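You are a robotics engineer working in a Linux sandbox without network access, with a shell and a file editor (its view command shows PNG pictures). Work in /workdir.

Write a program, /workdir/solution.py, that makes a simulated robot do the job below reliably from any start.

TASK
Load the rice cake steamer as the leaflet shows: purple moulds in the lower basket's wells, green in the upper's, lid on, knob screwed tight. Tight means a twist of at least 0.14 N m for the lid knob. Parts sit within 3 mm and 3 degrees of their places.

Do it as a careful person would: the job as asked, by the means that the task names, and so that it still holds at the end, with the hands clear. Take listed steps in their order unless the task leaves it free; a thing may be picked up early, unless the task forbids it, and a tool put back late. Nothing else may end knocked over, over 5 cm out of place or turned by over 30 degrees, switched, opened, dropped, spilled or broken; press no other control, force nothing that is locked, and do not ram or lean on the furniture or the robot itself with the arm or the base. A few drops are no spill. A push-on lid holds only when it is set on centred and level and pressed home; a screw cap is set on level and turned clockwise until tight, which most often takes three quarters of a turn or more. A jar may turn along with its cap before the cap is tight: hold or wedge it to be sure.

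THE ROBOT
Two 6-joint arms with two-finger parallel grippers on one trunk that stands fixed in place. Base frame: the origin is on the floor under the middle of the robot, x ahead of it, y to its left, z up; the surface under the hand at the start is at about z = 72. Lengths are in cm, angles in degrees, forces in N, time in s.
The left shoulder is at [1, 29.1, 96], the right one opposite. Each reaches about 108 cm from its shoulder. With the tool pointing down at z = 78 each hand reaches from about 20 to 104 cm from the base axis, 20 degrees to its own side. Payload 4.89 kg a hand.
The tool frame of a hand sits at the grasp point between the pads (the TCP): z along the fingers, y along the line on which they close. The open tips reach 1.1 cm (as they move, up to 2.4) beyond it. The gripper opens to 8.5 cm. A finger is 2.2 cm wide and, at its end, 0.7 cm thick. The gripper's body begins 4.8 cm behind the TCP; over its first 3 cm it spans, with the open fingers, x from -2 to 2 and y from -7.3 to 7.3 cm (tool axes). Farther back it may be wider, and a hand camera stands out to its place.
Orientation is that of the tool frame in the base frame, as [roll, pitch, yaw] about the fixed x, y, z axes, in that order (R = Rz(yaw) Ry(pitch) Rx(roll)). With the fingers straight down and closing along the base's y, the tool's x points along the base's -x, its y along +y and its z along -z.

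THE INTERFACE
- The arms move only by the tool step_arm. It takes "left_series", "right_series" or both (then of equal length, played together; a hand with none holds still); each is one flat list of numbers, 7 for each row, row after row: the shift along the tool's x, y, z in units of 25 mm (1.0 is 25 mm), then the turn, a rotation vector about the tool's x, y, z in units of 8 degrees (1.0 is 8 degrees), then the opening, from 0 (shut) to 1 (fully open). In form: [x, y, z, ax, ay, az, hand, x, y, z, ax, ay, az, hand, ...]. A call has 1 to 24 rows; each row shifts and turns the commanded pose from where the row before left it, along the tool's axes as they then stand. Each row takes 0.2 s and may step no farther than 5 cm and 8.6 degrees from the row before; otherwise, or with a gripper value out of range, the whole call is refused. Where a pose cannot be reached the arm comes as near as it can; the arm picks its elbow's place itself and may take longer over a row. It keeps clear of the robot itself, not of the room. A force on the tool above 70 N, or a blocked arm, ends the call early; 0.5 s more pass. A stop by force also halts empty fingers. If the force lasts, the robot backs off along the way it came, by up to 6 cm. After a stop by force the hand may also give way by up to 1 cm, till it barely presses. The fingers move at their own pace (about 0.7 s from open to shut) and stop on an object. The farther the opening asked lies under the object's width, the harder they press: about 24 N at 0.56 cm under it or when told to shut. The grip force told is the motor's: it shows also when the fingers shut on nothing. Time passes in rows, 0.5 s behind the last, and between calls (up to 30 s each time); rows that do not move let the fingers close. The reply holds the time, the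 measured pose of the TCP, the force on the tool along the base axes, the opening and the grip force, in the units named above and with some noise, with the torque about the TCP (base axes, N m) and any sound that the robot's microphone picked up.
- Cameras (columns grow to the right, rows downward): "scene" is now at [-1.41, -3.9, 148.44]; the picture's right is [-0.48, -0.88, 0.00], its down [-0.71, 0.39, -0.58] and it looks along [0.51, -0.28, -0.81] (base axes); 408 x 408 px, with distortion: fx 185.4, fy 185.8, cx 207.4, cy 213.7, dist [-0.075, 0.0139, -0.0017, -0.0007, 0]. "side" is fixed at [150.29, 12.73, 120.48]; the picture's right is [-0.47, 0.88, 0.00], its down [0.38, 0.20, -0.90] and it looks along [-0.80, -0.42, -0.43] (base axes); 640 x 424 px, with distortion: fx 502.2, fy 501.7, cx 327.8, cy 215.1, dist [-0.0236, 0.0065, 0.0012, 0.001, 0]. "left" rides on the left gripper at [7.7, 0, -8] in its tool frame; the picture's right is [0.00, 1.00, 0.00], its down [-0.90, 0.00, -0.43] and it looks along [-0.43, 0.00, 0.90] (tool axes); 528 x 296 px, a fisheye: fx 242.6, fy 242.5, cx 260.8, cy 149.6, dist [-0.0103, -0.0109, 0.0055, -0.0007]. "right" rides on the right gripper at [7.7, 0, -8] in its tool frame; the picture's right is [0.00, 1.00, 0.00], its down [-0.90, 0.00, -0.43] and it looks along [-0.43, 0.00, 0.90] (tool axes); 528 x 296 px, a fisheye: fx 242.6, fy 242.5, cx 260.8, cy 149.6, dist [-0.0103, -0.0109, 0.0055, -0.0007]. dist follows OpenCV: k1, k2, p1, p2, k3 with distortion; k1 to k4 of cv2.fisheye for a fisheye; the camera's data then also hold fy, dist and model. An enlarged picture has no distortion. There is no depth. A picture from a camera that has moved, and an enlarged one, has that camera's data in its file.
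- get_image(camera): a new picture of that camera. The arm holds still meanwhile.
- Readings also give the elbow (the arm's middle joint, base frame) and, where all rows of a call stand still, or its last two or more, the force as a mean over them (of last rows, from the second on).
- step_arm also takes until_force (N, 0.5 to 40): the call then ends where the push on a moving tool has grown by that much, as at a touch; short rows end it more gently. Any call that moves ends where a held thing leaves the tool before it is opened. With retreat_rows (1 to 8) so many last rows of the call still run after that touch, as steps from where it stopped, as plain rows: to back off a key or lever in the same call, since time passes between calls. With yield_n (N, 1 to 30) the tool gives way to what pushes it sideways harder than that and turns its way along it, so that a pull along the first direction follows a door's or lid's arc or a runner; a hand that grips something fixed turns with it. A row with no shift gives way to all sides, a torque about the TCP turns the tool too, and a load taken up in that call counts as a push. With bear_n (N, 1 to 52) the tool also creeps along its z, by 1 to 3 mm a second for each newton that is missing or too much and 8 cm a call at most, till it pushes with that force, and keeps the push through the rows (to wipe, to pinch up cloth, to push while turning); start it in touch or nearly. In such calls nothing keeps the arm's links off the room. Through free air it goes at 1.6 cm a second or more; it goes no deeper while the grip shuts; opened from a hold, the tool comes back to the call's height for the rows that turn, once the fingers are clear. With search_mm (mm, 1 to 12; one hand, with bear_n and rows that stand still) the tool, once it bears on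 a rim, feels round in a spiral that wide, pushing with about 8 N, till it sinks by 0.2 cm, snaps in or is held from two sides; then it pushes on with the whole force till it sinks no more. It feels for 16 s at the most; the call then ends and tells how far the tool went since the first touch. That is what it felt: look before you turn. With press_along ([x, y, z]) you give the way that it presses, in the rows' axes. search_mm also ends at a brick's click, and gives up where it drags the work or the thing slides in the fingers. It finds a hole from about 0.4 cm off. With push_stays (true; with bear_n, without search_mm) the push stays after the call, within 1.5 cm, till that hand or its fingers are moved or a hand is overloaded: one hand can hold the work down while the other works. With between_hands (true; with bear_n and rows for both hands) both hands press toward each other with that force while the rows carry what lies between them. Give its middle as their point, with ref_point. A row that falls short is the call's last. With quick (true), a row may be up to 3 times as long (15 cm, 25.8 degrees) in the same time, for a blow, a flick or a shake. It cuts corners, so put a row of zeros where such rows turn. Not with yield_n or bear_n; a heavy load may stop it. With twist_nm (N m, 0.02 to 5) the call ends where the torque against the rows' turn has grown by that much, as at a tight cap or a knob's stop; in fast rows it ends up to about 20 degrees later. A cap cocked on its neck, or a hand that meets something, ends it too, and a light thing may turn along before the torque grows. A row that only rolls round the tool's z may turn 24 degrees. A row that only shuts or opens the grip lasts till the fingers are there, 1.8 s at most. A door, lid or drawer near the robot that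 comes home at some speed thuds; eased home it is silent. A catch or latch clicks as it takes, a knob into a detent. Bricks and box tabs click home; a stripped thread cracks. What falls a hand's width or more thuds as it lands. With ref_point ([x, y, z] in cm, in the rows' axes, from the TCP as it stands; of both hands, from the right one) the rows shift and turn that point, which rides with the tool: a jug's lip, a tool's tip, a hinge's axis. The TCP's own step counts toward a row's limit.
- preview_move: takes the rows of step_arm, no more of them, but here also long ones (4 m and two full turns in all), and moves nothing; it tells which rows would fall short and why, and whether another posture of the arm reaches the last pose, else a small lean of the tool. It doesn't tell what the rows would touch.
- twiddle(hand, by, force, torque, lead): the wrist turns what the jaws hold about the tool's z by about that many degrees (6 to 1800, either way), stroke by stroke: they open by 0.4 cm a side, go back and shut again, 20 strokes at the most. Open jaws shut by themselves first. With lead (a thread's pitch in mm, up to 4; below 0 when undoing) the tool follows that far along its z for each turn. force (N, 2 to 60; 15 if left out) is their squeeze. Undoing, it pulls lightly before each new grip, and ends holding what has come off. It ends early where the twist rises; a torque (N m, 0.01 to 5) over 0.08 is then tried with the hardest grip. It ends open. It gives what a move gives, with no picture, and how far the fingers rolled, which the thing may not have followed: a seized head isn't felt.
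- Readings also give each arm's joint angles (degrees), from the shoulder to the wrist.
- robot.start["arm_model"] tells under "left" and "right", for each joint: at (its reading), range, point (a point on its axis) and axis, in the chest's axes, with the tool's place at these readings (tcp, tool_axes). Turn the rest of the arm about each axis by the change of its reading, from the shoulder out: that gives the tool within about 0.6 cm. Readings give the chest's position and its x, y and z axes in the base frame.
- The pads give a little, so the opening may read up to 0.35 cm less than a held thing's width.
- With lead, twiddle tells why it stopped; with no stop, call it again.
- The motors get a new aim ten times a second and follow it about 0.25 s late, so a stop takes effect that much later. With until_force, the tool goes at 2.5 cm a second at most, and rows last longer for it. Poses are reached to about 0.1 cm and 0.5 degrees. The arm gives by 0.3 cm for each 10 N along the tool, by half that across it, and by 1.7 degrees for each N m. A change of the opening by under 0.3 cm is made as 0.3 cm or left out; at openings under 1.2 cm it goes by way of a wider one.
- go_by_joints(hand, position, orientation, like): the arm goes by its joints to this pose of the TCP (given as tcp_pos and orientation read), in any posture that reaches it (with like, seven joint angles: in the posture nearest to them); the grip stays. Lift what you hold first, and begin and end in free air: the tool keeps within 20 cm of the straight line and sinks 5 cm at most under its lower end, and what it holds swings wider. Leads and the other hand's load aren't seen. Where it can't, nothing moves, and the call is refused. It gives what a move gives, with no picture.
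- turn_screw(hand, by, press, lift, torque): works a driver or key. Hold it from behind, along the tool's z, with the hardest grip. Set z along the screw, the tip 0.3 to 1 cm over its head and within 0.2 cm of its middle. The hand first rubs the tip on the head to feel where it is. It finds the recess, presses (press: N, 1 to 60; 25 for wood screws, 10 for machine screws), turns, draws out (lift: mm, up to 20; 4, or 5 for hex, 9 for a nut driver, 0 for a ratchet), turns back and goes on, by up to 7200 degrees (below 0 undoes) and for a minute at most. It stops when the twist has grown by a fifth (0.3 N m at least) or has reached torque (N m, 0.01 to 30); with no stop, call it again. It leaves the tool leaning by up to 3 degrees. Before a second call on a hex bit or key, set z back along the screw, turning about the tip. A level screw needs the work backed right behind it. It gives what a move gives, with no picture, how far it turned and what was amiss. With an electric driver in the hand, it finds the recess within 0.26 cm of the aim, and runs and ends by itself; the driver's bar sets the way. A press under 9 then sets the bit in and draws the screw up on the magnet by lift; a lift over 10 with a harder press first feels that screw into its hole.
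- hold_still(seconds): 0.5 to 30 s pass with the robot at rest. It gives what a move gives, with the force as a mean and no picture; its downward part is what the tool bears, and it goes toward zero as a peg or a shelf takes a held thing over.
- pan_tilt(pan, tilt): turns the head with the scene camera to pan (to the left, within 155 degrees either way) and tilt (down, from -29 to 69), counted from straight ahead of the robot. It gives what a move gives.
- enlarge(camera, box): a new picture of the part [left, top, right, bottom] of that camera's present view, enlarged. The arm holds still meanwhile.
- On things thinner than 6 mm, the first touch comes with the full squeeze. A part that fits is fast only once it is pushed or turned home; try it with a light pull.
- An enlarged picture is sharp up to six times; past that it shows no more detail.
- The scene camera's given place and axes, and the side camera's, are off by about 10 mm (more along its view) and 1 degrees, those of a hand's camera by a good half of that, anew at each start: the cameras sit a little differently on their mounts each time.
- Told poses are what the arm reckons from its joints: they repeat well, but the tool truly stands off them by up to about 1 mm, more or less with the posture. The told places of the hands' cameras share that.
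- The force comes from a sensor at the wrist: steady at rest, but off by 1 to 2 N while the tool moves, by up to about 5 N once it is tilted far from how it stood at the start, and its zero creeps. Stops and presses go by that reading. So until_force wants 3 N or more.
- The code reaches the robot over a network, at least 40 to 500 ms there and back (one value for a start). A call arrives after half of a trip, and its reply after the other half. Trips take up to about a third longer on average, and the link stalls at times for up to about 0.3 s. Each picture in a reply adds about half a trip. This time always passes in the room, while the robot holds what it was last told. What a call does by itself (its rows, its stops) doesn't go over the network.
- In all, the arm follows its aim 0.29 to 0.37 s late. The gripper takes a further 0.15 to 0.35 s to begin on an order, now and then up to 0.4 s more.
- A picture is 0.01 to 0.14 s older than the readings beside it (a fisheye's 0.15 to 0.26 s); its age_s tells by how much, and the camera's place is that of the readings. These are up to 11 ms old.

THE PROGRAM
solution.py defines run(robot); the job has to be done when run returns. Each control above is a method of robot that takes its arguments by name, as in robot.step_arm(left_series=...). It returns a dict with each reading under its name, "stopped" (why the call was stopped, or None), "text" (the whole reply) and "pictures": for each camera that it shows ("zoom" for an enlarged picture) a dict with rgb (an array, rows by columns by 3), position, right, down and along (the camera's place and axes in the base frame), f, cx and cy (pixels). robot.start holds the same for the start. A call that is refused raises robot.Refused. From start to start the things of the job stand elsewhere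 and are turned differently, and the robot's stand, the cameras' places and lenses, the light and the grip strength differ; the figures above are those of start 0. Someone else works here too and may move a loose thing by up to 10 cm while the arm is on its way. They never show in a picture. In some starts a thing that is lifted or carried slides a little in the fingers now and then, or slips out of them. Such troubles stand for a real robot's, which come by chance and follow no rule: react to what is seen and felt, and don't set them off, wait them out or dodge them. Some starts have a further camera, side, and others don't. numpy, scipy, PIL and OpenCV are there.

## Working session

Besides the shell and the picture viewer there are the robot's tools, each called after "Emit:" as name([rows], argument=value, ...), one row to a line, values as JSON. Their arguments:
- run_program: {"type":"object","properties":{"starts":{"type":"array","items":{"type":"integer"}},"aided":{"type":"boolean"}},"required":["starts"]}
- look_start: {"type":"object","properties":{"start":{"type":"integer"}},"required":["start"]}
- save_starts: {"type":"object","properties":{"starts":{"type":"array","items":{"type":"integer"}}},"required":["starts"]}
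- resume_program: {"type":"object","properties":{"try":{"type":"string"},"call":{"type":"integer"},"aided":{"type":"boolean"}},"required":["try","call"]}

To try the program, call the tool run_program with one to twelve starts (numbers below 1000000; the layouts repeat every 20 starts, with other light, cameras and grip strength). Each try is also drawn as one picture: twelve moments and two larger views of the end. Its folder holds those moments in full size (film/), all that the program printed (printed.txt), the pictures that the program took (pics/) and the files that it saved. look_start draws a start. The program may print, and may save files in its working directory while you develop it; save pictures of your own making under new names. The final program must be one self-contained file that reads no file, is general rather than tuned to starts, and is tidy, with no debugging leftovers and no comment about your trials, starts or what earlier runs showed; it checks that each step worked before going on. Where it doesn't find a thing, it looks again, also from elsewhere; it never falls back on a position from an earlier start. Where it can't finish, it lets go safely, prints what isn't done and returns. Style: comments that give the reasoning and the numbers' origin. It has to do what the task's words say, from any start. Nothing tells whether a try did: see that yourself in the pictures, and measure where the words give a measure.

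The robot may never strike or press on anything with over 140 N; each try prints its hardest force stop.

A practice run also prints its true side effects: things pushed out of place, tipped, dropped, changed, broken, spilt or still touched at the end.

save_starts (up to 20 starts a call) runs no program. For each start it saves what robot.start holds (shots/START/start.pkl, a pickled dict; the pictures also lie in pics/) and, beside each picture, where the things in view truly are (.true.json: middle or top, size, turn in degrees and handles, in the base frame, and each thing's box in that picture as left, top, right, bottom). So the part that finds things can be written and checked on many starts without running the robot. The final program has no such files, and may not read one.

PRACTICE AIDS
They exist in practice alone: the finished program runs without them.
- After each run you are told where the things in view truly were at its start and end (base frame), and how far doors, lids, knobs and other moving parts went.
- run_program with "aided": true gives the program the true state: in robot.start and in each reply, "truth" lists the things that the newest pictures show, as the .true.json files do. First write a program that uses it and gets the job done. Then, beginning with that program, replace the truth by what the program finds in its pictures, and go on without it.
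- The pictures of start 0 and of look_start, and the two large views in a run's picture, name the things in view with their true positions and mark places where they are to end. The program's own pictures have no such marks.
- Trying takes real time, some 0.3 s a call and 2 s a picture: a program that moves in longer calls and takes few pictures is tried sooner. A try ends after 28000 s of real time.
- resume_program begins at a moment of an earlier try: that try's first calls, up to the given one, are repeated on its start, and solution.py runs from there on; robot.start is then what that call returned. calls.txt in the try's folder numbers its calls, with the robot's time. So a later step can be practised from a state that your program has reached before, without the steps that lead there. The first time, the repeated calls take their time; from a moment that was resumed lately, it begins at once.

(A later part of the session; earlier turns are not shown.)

Emit:
run_program(starts=[251,252,253,254,255,256,257,258,259,260,261,263], aided=true)

```text
start 251: the program ran to its end; ended at 597 s after 321 calls; force stops 0; side effects: none; picture: runs/041_start251/film.png
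truly, at the start (base frame, cm): steamer pot middle [72.0, -32.7, 74.7], turned -180.0 degrees; steamer basket middle [95.9, -35.7, 74.4], turned 140.0 degrees; purple cake mould middle [66.2, -16.4, 73.4], turned 175.0 degrees; purple cake mould middle [72.2, -19.4, 73.4], turned -166.0 degrees; purple cake mould middle [72.1, -13.4, 73.4], turned 180.0 degrees; purple cake mould middle [79.0, -11.0, 73.4], turned 7.0 degrees; purple cake mould middle [85.5, -16.9, 73.4], turned -163.0 degrees; steamer basket middle [46.7, -35.4, 74.4], turned -151.0 degrees; green cake mould middle [56.5, -8.7, 73.4], turned 129.0 degrees; green cake mould middle [50.4, -18.7, 73.4], turned -94.0 degrees; green cake mould middle [28.8, -26.6, 73.4], turned -82.0 degrees; green cake mould middle [30.0, -15.3, 73.4], turned 127.0 degrees; green cake mould middle [43.9, -15.9, 73.4], turned -180.0 degrees; steamer lid middle [105.7, -19.2, 73.9], turned 170.0 degrees; lid knob middle [36.9, -12.4, 73.4], turned -153.0 degrees; steamer leaflet middle [72.0, -53.8, 85.3], turned -180.0 degrees
truly, at the end (base frame, cm): steamer pot middle [72.0, -32.7, 74.7], turned 180.0 degrees; steamer basket middle [72.2, -32.7, 79.1], turned 180.0 degrees; purple cake mould middle [67.8, -34.0, 78.5], turned -135.0 degrees; purple cake mould middle [75.0, -28.9, 78.5], turned 163.0 degrees; purple cake mould middle [69.6, -29.0, 78.5], turned 48.0 degrees; purple cake mould middle [76.7, -34.1, 78.5], turned -92.0 degrees; purple cake mould middle [72.3, -37.2, 78.5], turned -124.0 degrees; steamer basket middle [72.2, -32.8, 83.2], turned 180.0 degrees; green cake mould middle [72.3, -37.5, 82.6], turned 168.0 degrees; green cake mould middle [76.7, -34.3, 82.6], turned -14.0 degrees; green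 cake mould middle [67.9, -34.3, 82.6], turned -122.0 degrees; green cake mould middle [69.5, -29.1, 82.6], turned -163.0 degrees; green cake mould middle [75.0, -29.1, 82.6], turned -120.0 degrees; steamer lid middle [72.1, -32.9, 86.8], turned 165.0 degrees; lid knob middle [72.1, -32.9, 89.1], turned 123.0 degrees; steamer leaflet middle [72.0, -53.8, 85.3], turned -180.0 degrees
Trying again: the fingers missed the purple mould.
The knob is tight at 0.25 N m.
The steamer is loaded and closed.

start 252: the program ran to its end; ended at 612 s after 306 calls; force stops 0; side effects: none; picture: runs/041_start252/film.png
truly, at the start (base frame, cm): steamer pot middle [72.0, -32.7, 74.7], turned -180.0 degrees; steamer basket middle [95.2, -35.9, 74.4], turned 142.0 degrees; purple cake mould middle [84.5, -19.1, 73.4], turned 6.0 degrees; purple cake mould middle [91.9, -18.9, 73.4], turned -82.0 degrees; purple cake mould middle [64.8, -12.3, 73.4], turned -39.0 degrees; purple cake mould middle [74.4, -17.5, 73.4], turned -39.0 degrees; purple cake mould middle [89.0, -12.2, 73.4], turned -54.0 degrees; steamer basket middle [48.5, -35.9, 74.4], turned -142.0 degrees; green cake mould middle [41.0, -11.8, 73.4], turned 66.0 degrees; green cake mould middle [30.7, -16.5, 73.4], turned -32.0 degrees; green cake mould middle [51.6, -16.8, 73.4], turned -75.0 degrees; green cake mould middle [37.9, -18.5, 73.4], turned 178.0 degrees; green cake mould middle [51.4, -10.7, 73.4], turned -79.0 degrees; steamer lid middle [105.8, -19.3, 73.9], turned 173.0 degrees; lid knob middle [29.4, -28.4, 73.4], turned 52.0 degrees; steamer leaflet middle [70.5, -54.3, 85.3], turned -180.0 degrees
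truly, at the end (base frame, cm): steamer pot middle [72.0, -32.7, 74.7], turned 180.0 degrees; steamer basket middle [72.0, -32.7, 79.1], turned 180.0 degrees; purple cake mould middle [74.8, -28.9, 78.5], turned 76.0 degrees; purple cake mould middle [72.1, -37.3, 78.5], turned -32.0 degrees; purple cake mould middle [67.7, -34.1, 78.5], turned 11.0 degrees; purple cake mould middle [69.4, -28.9, 78.5], turned -109.0 degrees; purple cake mould middle [76.5, -34.1, 78.5], turned -154.0 degrees; steamer basket middle [72.0, -32.8, 83.2], turned 180.0 degrees; green cake mould middle [74.8, -29.1, 82.6], turned 119.0 degrees; green cake mould middle [67.7, -34.2, 82.6], turned 11.0 degrees; green cake mould middle [76.5, -34.3, 82.6], turned 2.0 degrees; green cake mould middle [69.4, -29.1, 82.6], turned 68.0 degrees; green cake mould middle [72.0, -37.4, 82.6], turned -48.0 degrees; steamer lid middle [72.1, -32.7, 86.8], turned 164.0 degrees; lid knob middle [72.1, -32.7, 89.1], turned -17.0 degrees; steamer leaflet middle [70.5, -54.3, 85.3], turned -180.0 degrees
The knob is tight at 0.22 N m.
The steamer is loaded and closed.

start 253: the program ran to its end; ended at 572 s after 304 calls; force stops 0; side effects: none; picture: runs/041_start253/film.png
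truly, at the start (base frame, cm): steamer pot middle [72.0, -32.7, 74.7], turned -180.0 degrees; steamer basket middle [95.2, -35.9, 74.4], turned 142.0 degrees; purple cake mould middle [73.5, -12.2, 73.4], turned -89.0 degrees; purple cake mould middle [84.3, -15.7, 73.4], turned 89.0 degrees; purple cake mould middle [53.8, -18.5, 73.4], turned -67.0 degrees; purple cake mould middle [70.7, -19.1, 73.4], turned -100.0 degrees; purple cake mould middle [36.1, -18.7, 73.4], turned 23.0 degrees; steamer basket middle [48.5, -35.9, 74.4], turned -142.0 degrees; green cake mould middle [44.4, -18.4, 73.4], turned 136.0 degrees; green cake mould middle [64.0, -17.6, 73.4], turned 177.0 degrees; green cake mould middle [57.3, -10.7, 73.4], turned -98.0 degrees; green cake mould middle [27.7, -20.7, 73.4], turned 86.0 degrees; green cake mould middle [46.9, -11.5, 73.4], turned -76.0 degrees; steamer lid middle [106.3, -19.2, 73.9], turned 174.0 degrees; lid knob middle [31.6, -40.0, 73.4], turned 102.0 degrees; steamer leaflet middle [72.0, -53.8, 85.3], turned -180.0 degrees
truly, at the end (base frame, cm): steamer pot middle [72.1, -32.7, 74.7], turned 180.0 degrees; steamer basket middle [72.0, -32.7, 79.1], turned -180.0 degrees; purple cake mould middle [76.5, -34.1, 78.5], turned 171.0 degrees; purple cake mould middle [72.1, -37.2, 78.5], turned 134.0 degrees; purple cake mould middle [69.3, -29.0, 78.5], turned -7.0 degrees; purple cake mould middle [74.7, -29.0, 78.5], turned -150.0 degrees; purple cake mould middle [67.7, -34.1, 78.5], turned 73.0 degrees; steamer basket middle [71.9, -32.7, 83.2], turned 180.0 degrees; green cake mould middle [69.1, -28.9, 82.6], turned -164.0 degrees; green cake mould middle [71.9, -37.3, 82.6], turned -143.0 degrees; green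 cake mould middle [76.4, -34.1, 82.6], turned -11.0 degrees; green cake mould middle [67.6, -34.0, 82.6], turned -44.0 degrees; green cake mould middle [74.6, -28.9, 82.6], turned -17.0 degrees; steamer lid middle [71.9, -32.6, 86.8], turned 170.0 degrees; lid knob middle [71.9, -32.6, 89.1], turned 32.0 degrees; steamer leaflet middle [72.0, -53.8, 85.3], turned -180.0 degrees
The knob is tight at 0.23 N m.
The steamer is loaded and closed.

start 254: the program ran to its end; ended at 623 s after 306 calls; force stops 0; side effects: none; picture: runs/041_start254/film.png
truly, at the start (base frame, cm): steamer pot middle [69.8, -34.0, 74.7], turned 180.0 degrees; steamer basket middle [95.2, -35.9, 74.4], turned 142.0 degrees; purple cake mould middle [64.6, -19.4, 73.4], turned 34.0 degrees; purple cake mould middle [77.5, -18.3, 73.4], turned 75.0 degrees; purple cake mould middle [44.7, -20.0, 73.4], turned 69.0 degrees; purple cake mould middle [55.2, -35.3, 73.4], turned 133.0 degrees; purple cake mould middle [90.3, -18.0, 73.4], turned 173.0 degrees; steamer basket middle [33.3, -40.7, 74.4], turned -70.0 degrees; green cake mould middle [51.4, -20.6, 73.4], turned -34.0 degrees; green cake mould middle [63.0, -12.8, 73.4], turned 161.0 degrees; green cake mould middle [36.2, -22.5, 73.4], turned -75.0 degrees; green cake mould middle [29.4, -21.4, 73.4], turned 102.0 degrees; green cake mould middle [36.8, -13.9, 73.4], turned -119.0 degrees; steamer lid middle [107.0, -19.1, 73.9], turned -179.0 degrees; lid knob middle [29.1, -15.6, 73.4], turned -95.0 degrees; steamer leaflet middle [72.0, -53.8, 85.3], turned -180.0 degrees
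truly, at the end (base frame, cm): steamer pot middle [69.8, -34.0, 74.7], turned 180.0 degrees; steamer basket middle [69.9, -33.9, 79.1], turned 180.0 degrees; purple cake mould middle [72.7, -30.1, 78.5], turned -56.0 degrees; purple cake mould middle [74.4, -35.4, 78.5], turned -36.0 degrees; purple cake mould middle [65.5, -35.3, 78.5], turned 119.0 degrees; purple cake mould middle [67.2, -30.1, 78.5], turned 92.0 degrees; purple cake mould middle [69.9, -38.5, 78.5], turned -148.0 degrees; steamer basket middle [69.7, -33.9, 83.2], turned 180.0 degrees; green cake mould middle [74.2, -35.4, 82.6], turned -155.0 degrees; green cake mould middle [69.8, -38.5, 82.6], turned 131.0 degrees; green cake mould middle [67.1, -30.1, 82.6], turned -164.0 degrees; green cake mould middle [65.4, -35.4, 82.6], turned 171.0 degrees; green cake mould middle [72.6, -30.2, 82.6], turned -60.0 degrees; steamer lid middle [69.7, -33.9, 86.8], turned 175.0 degrees; lid knob middle [69.7, -33.9, 89.1], turned 172.0 degrees; steamer leaflet middle [72.0, -53.8, 85.3], turned -180.0 degrees
The knob is tight at 0.23 N m.
The steamer is loaded and closed.

start 255: the program ran to its end; ended at 757 s after 329 calls; force stops 0; side effects: none; picture: runs/041_start255/film.png
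truly, at the start (base frame, cm): steamer pot middle [72.0, -27.7, 74.7], turned -180.0 degrees; steamer basket middle [95.2, -30.9, 74.4], turned 142.0 degrees; purple cake mould middle [81.9, -7.4, 73.4], turned -15.0 degrees; purple cake mould middle [91.8, -11.9, 73.4], turned -141.0 degrees; purple cake mould middle [77.6, -15.2, 73.4], turned 70.0 degrees; purple cake mould middle [51.7, -13.2, 73.4], turned -92.0 degrees; purple cake mould middle [66.8, -13.2, 73.4], turned 12.0 degrees; steamer basket middle [48.5, -30.9, 74.4], turned -142.0 degrees; green cake mould middle [58.6, -7.4, 73.4], turned -129.0 degrees; green cake mould middle [44.1, -6.7, 73.4], turned 174.0 degrees; green cake mould middle [34.9, -13.8, 73.4], turned -164.0 degrees; green cake mould middle [30.2, -24.7, 73.4], turned -70.0 degrees; green cake mould middle [74.1, -7.6, 73.4], turned 139.0 degrees; steamer lid middle [107.6, -15.2, 73.9], turned 176.0 degrees; lid knob middle [31.4, -36.5, 73.4], turned 157.0 degrees; steamer leaflet middle [72.8, -49.5, 85.3], turned -180.0 degrees
truly, at the end (base frame, cm): steamer pot middle [72.0, -27.7, 74.7], turned 180.0 degrees; steamer basket middle [72.1, -27.8, 79.1], turned 180.0 degrees; purple cake mould middle [76.5, -29.2, 78.5], turned 65.0 degrees; purple cake mould middle [72.1, -32.4, 78.5], turned -91.0 degrees; purple cake mould middle [74.9, -24.0, 78.5], turned 69.0 degrees; purple cake mould middle [67.8, -29.2, 78.5], turned 138.0 degrees; purple cake mould middle [69.3, -23.9, 78.5], turned 92.0 degrees; steamer basket middle [72.0, -27.7, 83.2], turned 180.0 degrees; green cake mould middle [76.5, -29.2, 82.6], turned -69.0 degrees; green cake mould middle [74.7, -24.0, 82.6], turned 64.0 degrees; green cake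 mould middle [69.3, -23.9, 82.6], turned -104.0 degrees; green cake mould middle [67.6, -29.1, 82.6], turned -10.0 degrees; green cake mould middle [72.0, -32.3, 82.6], turned 109.0 degrees; steamer lid middle [72.1, -27.7, 86.8], turned 169.0 degrees; lid knob middle [72.1, -27.7, 89.1], turned 167.0 degrees; steamer leaflet middle [72.8, -49.5, 85.3], turned -180.0 degrees
The knob is tight at 0.23 N m.
The steamer is loaded and closed.

start 256: the program ran to its end; ended at 664 s after 306 calls; force stops 0; side effects: none; picture: runs/041_start256/film.png
truly, at the start (base frame, cm): steamer pot middle [70.6, -32.5, 74.7], turned -177.0 degrees; steamer basket middle [97.2, -35.5, 74.4], turned 148.0 degrees; purple cake mould middle [66.5, -13.7, 73.4], turned 121.0 degrees; purple cake mould middle [93.6, -13.0, 73.4], turned 106.0 degrees; purple cake mould middle [59.4, -13.3, 73.4], turned 78.0 degrees; purple cake mould middle [80.8, -14.0, 73.4], turned 12.0 degrees; purple cake mould middle [41.5, -11.8, 73.4], turned -120.0 degrees; steamer basket middle [47.3, -32.8, 74.4], turned -5.0 degrees; green cake mould middle [32.7, -14.6, 73.4], turned -49.0 degrees; green cake mould middle [52.8, -17.7, 73.4], turned -33.0 degrees; green cake mould middle [30.1, -32.1, 73.4], turned 11.0 degrees; green cake mould middle [29.2, -22.6, 73.4], turned -155.0 degrees; green cake mould middle [50.2, -9.8, 73.4], turned 160.0 degrees; steamer lid middle [107.2, -19.7, 73.9], turned 180.0 degrees; lid knob middle [40.0, -48.5, 73.4], turned 83.0 degrees; steamer leaflet middle [72.0, -53.9, 85.3], turned -180.0 degrees
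truly, at the end (base frame, cm): steamer pot middle [70.6, -32.5, 74.7], turned -178.0 degrees; steamer basket middle [70.7, -32.5, 79.1], turned -178.0 degrees; purple cake mould middle [73.3, -28.6, 78.5], turned -179.0 degrees; purple cake mould middle [71.0, -37.1, 78.5], turned 156.0 degrees; purple cake mould middle [67.9, -28.8, 78.5], turned 138.0 degrees; purple cake mould middle [75.3, -33.7, 78.5], turned -89.0 degrees; purple cake mould middle [66.5, -34.1, 78.5], turned 110.0 degrees; steamer basket middle [70.8, -32.5, 83.2], turned -178.0 degrees; green cake mould middle [73.4, -28.6, 82.6], turned 11.0 degrees; green cake mould middle [75.3, -33.8, 82.6], turned -124.0 degrees; green cake mould middle [66.5, -34.1, 82.6], turned -119.0 degrees; green cake mould middle [67.9, -28.8, 82.6], turned -96.0 degrees; green cake mould middle [71.0, -37.1, 82.6], turned 170.0 degrees; steamer lid middle [70.7, -32.5, 86.8], turned 174.0 degrees; lid knob middle [70.7, -32.5, 89.1], turned 21.0 degrees; steamer leaflet middle [72.0, -53.9, 85.3], turned -180.0 degrees
The knob is tight at 0.22 N m.
The steamer is loaded and closed.

start 257: the program ran to its end; ended at 630 s after 323 calls; force stops 0; side effects: none; picture: runs/041_start257/film.png
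truly, at the start (base frame, cm): steamer pot middle [72.0, -32.7, 74.7], turned -180.0 degrees; steamer basket middle [96.8, -34.6, 74.4], turned 146.0 degrees; purple cake mould middle [81.6, -13.7, 73.4], turned -50.0 degrees; purple cake mould middle [92.2, -17.3, 73.4], turned 44.0 degrees; purple cake mould middle [91.9, -9.9, 73.4], turned -55.0 degrees; purple cake mould middle [42.1, -15.2, 73.4], turned 26.0 degrees; purple cake mould middle [34.5, -12.4, 73.4], turned -96.0 degrees; steamer basket middle [48.5, -35.9, 74.4], turned -142.0 degrees; green cake mould middle [29.2, -39.8, 73.4], turned -149.0 degrees; green cake mould middle [64.2, -16.3, 73.4], turned 73.0 degrees; green cake mould middle [71.2, -12.5, 73.4], turned 126.0 degrees; green cake mould middle [30.4, -19.3, 73.4], turned -47.0 degrees; green cake mould middle [49.1, -13.1, 73.4], turned -94.0 degrees; steamer lid middle [107.2, -19.7, 73.9], turned 180.0 degrees; lid knob middle [30.7, -32.6, 73.4], turned 143.0 degrees; steamer leaflet middle [72.0, -53.9, 85.3], turned -180.0 degrees
truly, at the end (base frame, cm): steamer pot middle [72.0, -32.7, 74.7], turned 180.0 degrees; steamer basket middle [72.1, -32.7, 79.1], turned -180.0 degrees; purple cake mould middle [74.8, -28.9, 78.5], turned 10.0 degrees; purple cake mould middle [76.6, -34.1, 78.5], turned -66.0 degrees; purple cake mould middle [72.1, -37.3, 78.5], turned -6.0 degrees; purple cake mould middle [69.3, -28.8, 78.5], turned 96.0 degrees; purple cake mould middle [67.8, -34.1, 78.5], turned -42.0 degrees; steamer basket middle [72.0, -32.8, 83.2], turned -180.0 degrees; green cake mould middle [67.6, -34.3, 82.6], turned -170.0 degrees; green cake mould middle [76.4, -34.2, 82.6], turned 153.0 degrees; green cake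 mould middle [71.9, -37.5, 82.6], turned 166.0 degrees; green cake mould middle [69.2, -29.0, 82.6], turned 23.0 degrees; green cake mould middle [74.8, -29.0, 82.6], turned -35.0 degrees; steamer lid middle [72.0, -32.8, 86.8], turned 172.0 degrees; lid knob middle [72.0, -32.8, 89.1], turned 66.0 degrees; steamer leaflet middle [72.0, -53.9, 85.3], turned -180.0 degrees
Trying again: the fingers missed the purple mould.
The knob is tight at 0.21 N m.
The steamer is loaded and closed.

start 258: the program ran to its end; ended at 623 s after 327 calls; force stops 0; side effects: none; picture: runs/041_start258/film.png
truly, at the start (base frame, cm): steamer pot middle [72.0, -27.7, 74.7], turned -180.0 degrees; steamer basket middle [96.5, -30.4, 74.4], turned 140.0 degrees; purple cake mould middle [75.2, -6.5, 73.4], turned -46.0 degrees; purple cake mould middle [91.9, -8.5, 73.4], turned -148.0 degrees; purple cake mould middle [84.5, -9.1, 73.4], turned -28.0 degrees; purple cake mould middle [77.5, -13.2, 73.4], turned 167.0 degrees; purple cake mould middle [62.6, -11.3, 73.4], turned -132.0 degrees; steamer basket middle [48.5, -30.9, 74.4], turned -142.0 degrees; green cake mould middle [46.8, -8.1, 73.4], turned -170.0 degrees; green cake mould middle [28.6, -17.1, 73.4], turned -108.0 degrees; green cake mould middle [29.4, -7.9, 73.4], turned -112.0 degrees; green cake mould middle [39.5, -8.9, 73.4], turned 122.0 degrees; green cake mould middle [55.3, -8.7, 73.4], turned -145.0 degrees; steamer lid middle [106.5, -13.7, 73.9], turned -180.0 degrees; lid knob middle [30.9, -26.5, 73.4], turned -160.0 degrees; steamer leaflet middle [72.0, -48.9, 85.3], turned -180.0 degrees
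truly, at the end (base frame, cm): steamer pot middle [72.0, -27.7, 74.7], turned 180.0 degrees; steamer basket middle [72.1, -27.6, 79.1], turned -180.0 degrees; purple cake mould middle [74.9, -23.8, 78.5], turned -175.0 degrees; purple cake mould middle [72.1, -32.3, 78.5], turned -88.0 degrees; purple cake mould middle [76.5, -29.0, 78.5], turned 45.0 degrees; purple cake mould middle [69.4, -23.9, 78.5], turned 107.0 degrees; purple cake mould middle [67.8, -29.1, 78.5], turned -82.0 degrees; steamer basket middle [72.0, -27.8, 83.2], turned -180.0 degrees; green cake mould middle [76.5, -29.1, 82.6], turned -111.0 degrees; green cake mould middle [67.6, -29.2, 82.6], turned 122.0 degrees; green cake mould middle [69.2, -24.0, 82.6], turned -51.0 degrees; green cake mould middle [74.7, -24.0, 82.6], turned -178.0 degrees; green cake mould middle [72.0, -32.4, 82.6], turned -176.0 degrees; steamer lid middle [72.0, -27.7, 86.8], turned 175.0 degrees; lid knob middle [72.0, -27.7, 89.1], turned -169.0 degrees; steamer leaflet middle [72.0, -48.9, 85.3], turned -180.0 degrees
The knob is tight at 0.23 N m.
The steamer is loaded and closed.

start 259: the program ran to its end; ended at 634 s after 329 calls; force stops 0; side effects: none; picture: runs/041_start259/film.png
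truly, at the start (base frame, cm): steamer pot middle [72.0, -32.7, 74.7], turned -180.0 degrees; steamer basket middle [95.2, -35.9, 74.4], turned 142.0 degrees; purple cake mould middle [80.9, -19.1, 73.4], turned 168.0 degrees; purple cake mould middle [91.7, -17.9, 73.4], turned 160.0 degrees; purple cake mould middle [71.2, -20.2, 73.4], turned -80.0 degrees; purple cake mould middle [87.5, -10.0, 73.4], turned 122.0 degrees; purple cake mould middle [77.6, -12.4, 73.4], turned -56.0 degrees; steamer basket middle [48.5, -35.9, 74.4], turned -142.0 degrees; green cake mould middle [49.6, -15.7, 73.4], turned 135.0 degrees; green cake mould middle [37.0, -9.1, 73.4], turned 124.0 degrees; green cake mould middle [29.0, -23.4, 73.4], turned 16.0 degrees; green cake mould middle [64.0, -15.2, 73.4], turned -91.0 degrees; green cake mould middle [39.5, -18.6, 73.4], turned -123.0 degrees; steamer lid middle [108.5, -20.0, 73.9], turned 175.0 degrees; lid knob middle [27.6, -30.1, 73.4], turned 153.0 degrees; steamer leaflet middle [72.0, -53.9, 85.3], turned -180.0 degrees
truly, at the end (base frame, cm): steamer pot middle [72.0, -32.7, 74.7], turned 180.0 degrees; steamer basket middle [72.1, -32.6, 79.1], turned -180.0 degrees; purple cake mould middle [74.8, -28.8, 78.5], turned -132.0 degrees; purple cake mould middle [72.0, -37.1, 78.5], turned -150.0 degrees; purple cake mould middle [67.6, -34.0, 78.5], turned -160.0 degrees; purple cake mould middle [76.5, -34.0, 78.5], turned 23.0 degrees; purple cake mould middle [69.4, -28.9, 78.5], turned -166.0 degrees; steamer basket middle [72.0, -32.7, 83.2], turned -180.0 degrees; green cake mould middle [76.5, -34.2, 82.6], turned -165.0 degrees; green cake mould middle [74.7, -29.0, 82.6], turned -170.0 degrees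; green cake mould middle [67.6, -34.1, 82.6], turned -104.0 degrees; green cake mould middle [72.1, -37.4, 82.6], turned -115.0 degrees; green cake mould middle [69.4, -28.9, 82.6], turned -63.0 degrees; steamer lid middle [72.1, -32.7, 86.8], turned 179.0 degrees; lid knob middle [72.1, -32.7, 89.1], turned 77.0 degrees; steamer leaflet middle [72.0, -53.9, 85.3], turned -180.0 degrees
The knob is tight at 0.24 N m.
The steamer is loaded and closed.

start 260: the program ran to its end; ended at 686 s after 305 calls; force stops 0; side effects: none; picture: runs/041_start260/film.png
truly, at the start (base frame, cm): steamer pot middle [72.0, -32.7, 74.7], turned -180.0 degrees; steamer basket middle [96.0, -35.2, 74.4], turned 146.0 degrees; purple cake mould middle [84.6, -13.7, 73.4], turned 46.0 degrees; purple cake mould middle [92.3, -18.3, 73.4], turned 155.0 degrees; purple cake mould middle [61.3, -17.7, 73.4], turned -158.0 degrees; purple cake mould middle [70.8, -12.0, 73.4], turned -73.0 degrees; purple cake mould middle [54.3, -18.4, 73.4], turned -86.0 degrees; steamer basket middle [47.6, -35.7, 74.4], turned -145.0 degrees; green cake mould middle [53.9, -12.3, 73.4], turned -174.0 degrees; green cake mould middle [74.6, -20.5, 73.4], turned 90.0 degrees; green cake mould middle [29.7, -17.2, 73.4], turned 1.0 degrees; green cake mould middle [35.8, -14.7, 73.4], turned 57.0 degrees; green cake mould middle [45.4, -12.4, 73.4], turned -64.0 degrees; steamer lid middle [107.1, -18.5, 73.9], turned 176.0 degrees; lid knob middle [43.6, -53.0, 73.4], turned 131.0 degrees; steamer leaflet middle [73.2, -54.2, 85.3], turned 180.0 degrees
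truly, at the end (base frame, cm): steamer pot middle [72.0, -32.7, 74.7], turned 180.0 degrees; steamer basket middle [72.1, -32.7, 79.1], turned 180.0 degrees; purple cake mould middle [76.6, -34.1, 78.5], turned -54.0 degrees; purple cake mould middle [72.1, -37.3, 78.5], turned -156.0 degrees; purple cake mould middle [69.5, -29.0, 78.5], turned 92.0 degrees; purple cake mould middle [74.9, -28.9, 78.5], turned -13.0 degrees; purple cake mould middle [67.7, -34.1, 78.5], turned -17.0 degrees; steamer basket middle [72.0, -32.8, 83.2], turned 180.0 degrees; green cake mould middle [76.4, -34.3, 82.6], turned -74.0 degrees; green cake mould middle [72.0, -37.5, 82.6], turned 80.0 degrees; green cake mould middle [67.7, -34.2, 82.6], turned 51.0 degrees; green cake mould middle [69.4, -29.1, 82.6], turned -53.0 degrees; green cake mould middle [74.8, -29.0, 82.6], turned -3.0 degrees; steamer lid middle [72.1, -32.7, 86.8], turned 170.0 degrees; lid knob middle [72.1, -32.7, 89.1], turned 39.0 degrees; steamer leaflet middle [73.2, -54.2, 85.3], turned 180.0 degrees
The knob is tight at 0.25 N m.
The steamer is loaded and closed.

start 261: the program ran to its end; ended at 776 s after 345 calls; force stops 0; side effects: none; picture: runs/041_start261/film.png
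truly, at the start (base frame, cm): steamer pot middle [72.0, -32.7, 74.7], turned -180.0 degrees; steamer basket middle [95.5, -35.7, 74.4], turned 140.0 degrees; purple cake mould middle [62.0, -12.8, 73.4], turned 79.0 degrees; purple cake mould middle [78.5, -13.0, 73.4], turned -64.0 degrees; purple cake mould middle [94.4, -12.8, 73.4], turned -48.0 degrees; purple cake mould middle [68.3, -18.7, 73.4], turned -180.0 degrees; purple cake mould middle [55.5, -13.1, 73.4], turned -83.0 degrees; steamer basket middle [48.4, -32.8, 74.4], turned -149.0 degrees; green cake mould middle [29.9, -16.9, 73.4], turned 10.0 degrees; green cake mould middle [78.0, -19.3, 73.4], turned 97.0 degrees; green cake mould middle [30.3, -38.1, 73.4], turned -104.0 degrees; green cake mould middle [46.3, -11.9, 73.4], turned -9.0 degrees; green cake mould middle [30.1, -31.0, 73.4], turned -36.0 degrees; steamer lid middle [109.2, -20.0, 73.9], turned -179.0 degrees; lid knob middle [37.3, -15.2, 73.4], turned -79.0 degrees; steamer leaflet middle [72.0, -53.8, 85.3], turned -180.0 degrees
truly, at the end (base frame, cm): steamer pot middle [72.1, -32.7, 74.7], turned 180.0 degrees; steamer basket middle [72.1, -32.6, 79.1], turned 180.0 degrees; purple cake mould middle [69.4, -28.9, 78.5], turned 170.0 degrees; purple cake mould middle [76.6, -34.1, 78.5], turned -174.0 degrees; purple cake mould middle [72.0, -37.2, 78.5], turned 2.0 degrees; purple cake mould middle [74.8, -29.0, 78.5], turned 110.0 degrees; purple cake mould middle [67.7, -34.0, 78.5], turned -34.0 degrees; steamer basket middle [72.0, -32.8, 83.2], turned -180.0 degrees; green cake mould middle [74.8, -29.0, 82.6], turned 81.0 degrees; green cake mould middle [72.0, -37.5, 82.6], turned 77.0 degrees; green cake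 mould middle [67.7, -34.2, 82.6], turned -74.0 degrees; green cake mould middle [76.5, -34.2, 82.6], turned 51.0 degrees; green cake mould middle [69.3, -29.1, 82.6], turned -42.0 degrees; steamer lid middle [71.9, -32.8, 86.8], turned -175.0 degrees; lid knob middle [71.9, -32.8, 89.1], turned -151.0 degrees; steamer leaflet middle [72.0, -53.8, 85.3], turned -180.0 degrees
Trying again: the fingers missed the green mould.
The knob is tight at 0.24 N m.
The steamer is loaded and closed.

start 263: the program ran to its end; ended at 771 s after 373 calls; force stops 0; side effects: none; picture: runs/041_start263/film.png
truly, at the start (base frame, cm): steamer pot middle [72.0, -32.7, 74.7], turned -180.0 degrees; steamer basket middle [95.2, -35.9, 74.4], turned 142.0 degrees; purple cake mould middle [87.8, -12.6, 73.4], turned -118.0 degrees; purple cake mould middle [90.0, -18.9, 73.4], turned 180.0 degrees; purple cake mould middle [59.0, -11.8, 73.4], turned -173.0 degrees; purple cake mould middle [67.1, -11.7, 73.4], turned 172.0 degrees; purple cake mould middle [72.7, -19.3, 73.4], turned 172.0 degrees; steamer basket middle [47.7, -35.5, 74.4], turned -147.0 degrees; green cake mould middle [39.3, -13.9, 73.4], turned 130.0 degrees; green cake mould middle [55.1, -18.2, 73.4], turned -47.0 degrees; green cake mould middle [30.0, -22.8, 73.4], turned -15.0 degrees; green cake mould middle [30.7, -33.1, 73.4], turned 175.0 degrees; green cake mould middle [74.7, -11.4, 73.4], turned 165.0 degrees; steamer lid middle [108.7, -17.7, 73.9], turned 178.0 degrees; lid knob middle [45.8, -14.9, 73.4], turned -131.0 degrees; steamer leaflet middle [77.7, -54.7, 85.3], turned -180.0 degrees
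truly, at the end (base frame, cm): steamer pot middle [72.0, -32.7, 74.7], turned 180.0 degrees; steamer basket middle [72.0, -32.7, 79.1], turned -180.0 degrees; purple cake mould middle [76.5, -34.1, 78.5], turned 142.0 degrees; purple cake mould middle [72.0, -37.3, 78.5], turned -160.0 degrees; purple cake mould middle [69.3, -28.9, 78.5], turned -122.0 degrees; purple cake mould middle [67.7, -34.1, 78.5], turned 36.0 degrees; purple cake mould middle [74.7, -29.0, 78.5], turned 142.0 degrees; steamer basket middle [72.0, -32.6, 83.2], turned 180.0 degrees; green cake mould middle [74.7, -28.9, 82.6], turned -164.0 degrees; green cake mould middle [76.5, -34.1, 82.6], turned 6.0 degrees; green cake mould middle [69.3, -28.8, 82.6], turned 40.0 degrees; green cake mould middle [67.5, -34.0, 82.6], turned -175.0 degrees; green cake mould middle [71.9, -37.3, 82.6], turned 135.0 degrees; steamer lid middle [72.0, -32.7, 86.8], turned 171.0 degrees; lid knob middle [72.0, -32.7, 89.1], turned 124.0 degrees; steamer leaflet middle [77.7, -54.7, 85.3], turned -180.0 degrees
Trying again: the fingers missed the purple mould.
Trying again: the lid slipped from the fingers.
The knob is tight at 0.23 N m.
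The steamer is loaded and closed.
```

```bash
cd /workdir; grep -B3 -A8 "lid slipped" runs/041_start263/notes.txt | cut -c1-200; grep -c short runs/041_*/notes.txt | tr '\n' ' '; cat dev/build.sh; dev/build.sh final; awk 'length>100 {print FILENAME": "FNR": "length}' solution.py; grep -n "_note" solution.py
```

```text
[268 t539] refit lid err [ 0.03 -0.12  0.06] tilt 0.0/0
[273 t549] picked lid [100.03 -18.32  72.01] err [ 0.03 -0.12  0.06] tilt 0.0/0 [-1.86 -0.    5.17] 16.1 0.56
[274 t551] STOP stopped in row 5 (right hand): the held thing left the tool; the commanded pose  [] [89.55, -17.2, 84.24] 0.0
[274 t551] PRINT Trying again: the lid slipped from the fingers.
[286 t570]   refine lid [ 94.94 -16.28  72.01] 0 -> [ 96.03 -17.42  72.05] 0.0 1.0
[286 t570] tracked lid [ 89.28 -17.43  80.7 ] -> [(array([ 96.03, -17.42,  73.96]), 'err [ 0.03 -0.02  0.06] tilt 0.0/0')] 2
[288 t573] refit basket err [ 0.02 -0.08  0.01] tilt 0.0/0 yaw 0.4
[290 t575] refit basket err [ 0.07 -0.1   0.01] tilt 0.0/0 yaw 0.4
[292 t578] refit basket err [ 0.06 -0.07  0.01] tilt 0.0/0 yaw 0.4
[292 t578] well [-0.01 -0.09 -0.1 ] 0.7 0.95
[292 t578] well [ 0.11 -0.02 -0.1 ] 0.5 0.92
[292 t578] well [ 0.07  0.05 -0.1 ] 0.9 0.98
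runs/041_start251/notes.txt:0 runs/041_start252/notes.txt:0 runs/041_start253/notes.txt:0 runs/041_start254/notes.txt:0 runs/041_start255/notes.txt:0 runs/041_start256/notes.txt:0 runs/041_start257/notes.txt:0 runs/041_start258/notes.txt:0 runs/041_start259/notes.txt:0 runs/041_start260/notes.txt:0 runs/041_start261/notes.txt:0 runs/041_start263/notes.txt:0 #!/bin/bash
# build.sh [final]
cd /workdir/src
if [ "$1" = final ]; then cat [a-y]_*.py | grep -v '^ *_note(' > ../solution.py; else cat [a-z]_*.py > ../solution.py; fi
python3 -c "import ast;ast.parse(open('/workdir/solution.py').read())" && wc -l ../solution.py
2021 ../solution.py
solution.py: 228: 103
solution.py: 377: 102
solution.py: 434: 101
solution.py: 437: 105
solution.py: 531: 103
solution.py: 543: 101
solution.py: 568: 102
solution.py: 651: 102
solution.py: 745: 101
solution.py: 746: 103
solution.py: 844: 106
solution.py: 1047: 102
solution.py: 1419: 101
solution.py: 1464: 102
solution.py: 1497: 101
```

```bash
cd /workdir; cat src/a_base.py
```

```text
"""Load the rice cake steamer with the right arm, guided by its hand camera.

The leaflet's steps are: a basket on the pot, five purple moulds into its wells, the second
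basket on the first, five green moulds, the lid, the knob. All handles end in line, and the odd
well of each basket points to the leaflet.

Every part is looked at just before it is gripped, measured again in the hand just before it is
set down, lowered till it is felt to sit, and looked at once more after it has been let go.
Lengths are in cm, angles in degrees, forces in N.
"""
import heapq
from collections import namedtuple
from itertools import islice, product

import cv2
import numpy as np
from scipy.ndimage import gaussian_filter1d
from scipy.optimize import least_squares
from scipy.spatial import cKDTree
from scipy.spatial.transform import Rotation


class Trouble(Exception):
    """A step has not worked, and is worth another look and another try."""


class Failure(Exception):
    """The job cannot be finished."""


# ---------------------------------------------------------------------------------------------
# Geometry

UP = np.array([0.0, 0.0, 1.0])


def turn(vector):
    """The rotation matrix of a rotation vector in degrees."""
    return Rotation.from_rotvec(np.radians(vector)).as_matrix()


def turn_vector(matrix):
    return np.degrees(Rotation.from_matrix(matrix).as_rotvec())


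def heading(angle):
    """Level unit vectors at these angles from x."""
    a = np.radians(angle)
    return np.stack([np.cos(a), np.sin(a), np.zeros_like(a)], axis=-1)


def bearing(vector):
    return np.degrees(np.arctan2(vector[1], vector[0]))


def wrap(angle):
    return (angle + 180.0) % 360.0 - 180.0


def span(vectors):
    """Level length: the height is left out."""
    return np.hypot(vectors[..., 0], vectors[..., 1])


def angle_between(a, b):
    return np.degrees(np.arctan2(np.linalg.norm(np.cross(a, b)), a @ b))


def box_corners(xs, ys, zs):
    return np.array(list(product(xs, ys, zs)), float)


class Pose:
    """A place p with axes R. A part's origin is the middle of its foot, with z up its axis."""

    def __init__(self, p=(0, 0, 0), R=None):
        self.p = np.array(p, float)
        self.R = np.eye(3) if R is None else R

    def __mul__(self, other):
        return Pose(self(other.p), self.R @ other.R)

    def __call__(self, points):
        return self.p + np.asarray(points, float) @ self.R.T

    def inverse(self):
        return Pose(-self.p @ self.R, self.R.T)

    def nudged(self, change):
        """Shifted by change[:3] and turned about its origin by change[3:], in base axes."""
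        return Pose(self.p + change[:3], turn(change[3:]) @ self.R)

    def raised(self, height, way=UP):
        return Pose(self.p + height * way, self.R)

    @property
    def yaw(self):
        return bearing(self.R[:, 0])

    @property
    def tilt(self):
        return angle_between(self.R[:, 2], UP)


def upright(p, yaw=0.0):
    return Pose(p, turn(yaw * UP))


def hand_axes(yaw, lean=0.0):
    """Tool axes, fingers down. At yaw 0 they close along y and the camera is on the robot's side.

    A positive lean swings the fingers away from the camera's side, which lowers the camera.
    """
    return turn(yaw * UP) @ np.diag([-1.0, 1.0, -1.0]) @ turn([0, -lean, 0])


# ---------------------------------------------------------------------------------------------
# The parts. Sizes were measured in calibrated hand-camera pictures and by touch; heights count
# from a part's foot.

TABLE_GUESS = 72.0          # from the robot's description; the calibration measures it
PAN_RADIUS = 8.5            # pot and baskets alike
PAN_WALL = 0.4
NESTING = 0.7               # the foot of a basket or the lid sinks this far into the rim below
HANDLE_END, HANDLE_WIDTH = 10.3, 3.9
HANDLE_DROP, HANDLE_THICKNESS = 1.55, 0.8       # the handle's top lies this far under the rim
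FLOOR = 0.4                 # a basket's floor
WELL_DEPTH = 0.6
WELLS = 4.6 * heading(90 + 72 * np.arange(5)) + FLOOR * UP
ROW_PITCH = 0.646           # between rows of steam holes, which run from handle to handle
DOME_TOP = 2.7              # the lid without its stud
LEAFLET_WIDTH, LEAFLET_DEPTH, LEAFLET_HEIGHT = 42.0, 19.3, 26.5
LEAFLET_SETBACK = 13.5      # of its top edge behind its foot edge
COLOURS = ('purple', 'green')
PANS = ('pot', 'basket')
LARGE = (*PANS, 'lid')

# Circles (radius, height) on each part's surface, from the foot up.
UNDERSIDE = ((2.6, 0.0), (5.3, 0.0), (8.0, 0.0), (PAN_RADIUS, NESTING))
MOULD = ((1.3, 0.0), (1.95, 2.6), (1.95, 2.8))
PROFILE = {'pot': (*UNDERSIDE, (PAN_RADIUS, 5.4)), 'basket': (*UNDERSIDE, (PAN_RADIUS, 4.8)),
           'lid': (*UNDERSIDE, (8.55, 0.95), (6.0, 1.85), (3.0, 2.5), (0.3, 3.9)),
           'knob': ((1.05, 0.0), (1.05, 1.1), (1.62, 1.55), (1.62, 2.45), (1.1, 2.7)),
           'purple': MOULD, 'green': MOULD}
RADIUS = {kind: max(radius for radius, _ in circles) for kind, circles in PROFILE.items()}
HEIGHT = {kind: circles[-1][1] for kind, circles in PROFILE.items()}


def steam_holes():
    """A hexagonal grid on the basket's floor, out to 7.2 cm, that keeps 2.3 cm from the wells."""
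    holes = np.array([[(i + j % 2 / 2) * ROW_PITCH * 2 / 3 ** 0.5, j * ROW_PITCH, FLOOR]
                      for i, j in product(range(-12, 13), repeat=2)])
    return holes[(span(holes) < 7.2) & (span(holes[:, None] - WELLS).min(axis=1) > 2.28)]


HOLES = steam_holes()

# A circle on a part that shows as an edge, where `cue` rises (sign 1) or falls (-1) outward.
# It shows only where the line of sight passes inside or outside the listed (radius, height)s.
Edge = namedtuple('Edge', 'radius height cue sign inside outside', defaults=((), ()))


def mould_edges(colour):
    rim, lip, batter, foot = (1.95, 2.8), (1.74, 2.8), (1.66, 2.33), (1.32, 0.24)
    return [Edge(*rim, colour, -1, outside=[foot]),
            Edge(*foot, colour + ' wall', -1, outside=[rim]),
            Edge(*lip, colour + ' batter', -1, inside=[batter]),
            Edge(*batter, colour + ' batter', -1, inside=[lip])]


def knob_edges():
    crown, skirt, foot = (1.59, 2.45), (1.59, 1.5), (1.05, 0.0)
    return [Edge(*crown, 'black', -1, outside=[skirt]), Edge(*foot, 'black', -1, outside=[skirt]),
            Edge(*skirt, 'black', -1, outside=[crown, foot])]


EDGES = {'pot': [Edge(8.49, 5.33, 'steel', -1)], 'basket': [Edge(8.49, 4.73, 'steel', -1)],
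         'lid': [Edge(8.55, 0.75, 'steel', -1)], 'knob': knob_edges(),
         'purple': mould_edges('purple'), 'green': mould_edges('green')}


def pieces(kind):
    """Points on a part's convex pieces, in its own frame: the body, and a bar for the handles."""
    body = np.vstack([radius * heading(np.arange(0, 360, 15)) + height * UP
                      for radius, height in PROFILE[kind]])
    top = HEIGHT[kind] - HANDLE_DROP
    bar = box_corners((-HANDLE_END, HANDLE_END), (-HANDLE_WIDTH / 2, 0, HANDLE_WIDTH / 2),
                      (top - HANDLE_THICKNESS, top))
    return [body, bar] if kind in PANS else [body]


def hull(kind):
    return np.vstack(pieces(kind))


def name(kind):
    return kind + ' mould' * (kind in COLOURS)


class Part:
    def __init__(self, kind, pose, weight=0.0):
        self.kind, self.pose = kind, pose
        self.weight = weight        # how good the sighting was that the pose comes from
        self.tried = []             # the hand's axes in the grips tried on it so far

    def __str__(self):
        return name(self.kind)

    @property
    def middle(self):
        return self.pose(HEIGHT[self.kind] / 2 * UP)

    @property
    def points(self):
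        return self.pose(hull(self.kind))

    @property
    def askew(self):
        return self.pose.tilt > 1.0

    def solids(self):
        """The part as upright rings: rows of (x, y, inner radius, outer radius, bottom, top)."""
        if self.askew:
            return np.array([[x, y, 0, 0.3, z - 0.3, z + 0.3] for x, y, z in self.points])
        radius, height = RADIUS[self.kind], HEIGHT[self.kind]
        rings = [(0, 0, 0, radius, 0, height)]
        if self.kind == 'lid':
            rings = [(0, 0, 0, radius, 0, 1.5), (0, 0, 0, 6.5, 0, DOME_TOP), (0, 0, 0, 0.3, 0, height)]
        elif self.kind in PANS:
            rings = [(0, 0, radius - PAN_WALL, radius, 0, height),
                     (0, 0, 0, radius, 0, FLOOR + WELL_DEPTH)]
            rings += [(x, y, 0, 1.2, 0, height - HANDLE_DROP)
                      for x in (-9.3, 9.3) for y in (-1.1, 1.1)]
        rings = np.array(rings, float)
        rings[:, :2] = self.pose(rings[:, :3] * (1, 1, 0))[:, :2]
        rings[:, 4:] += self.pose.p[2]
        return rings
```

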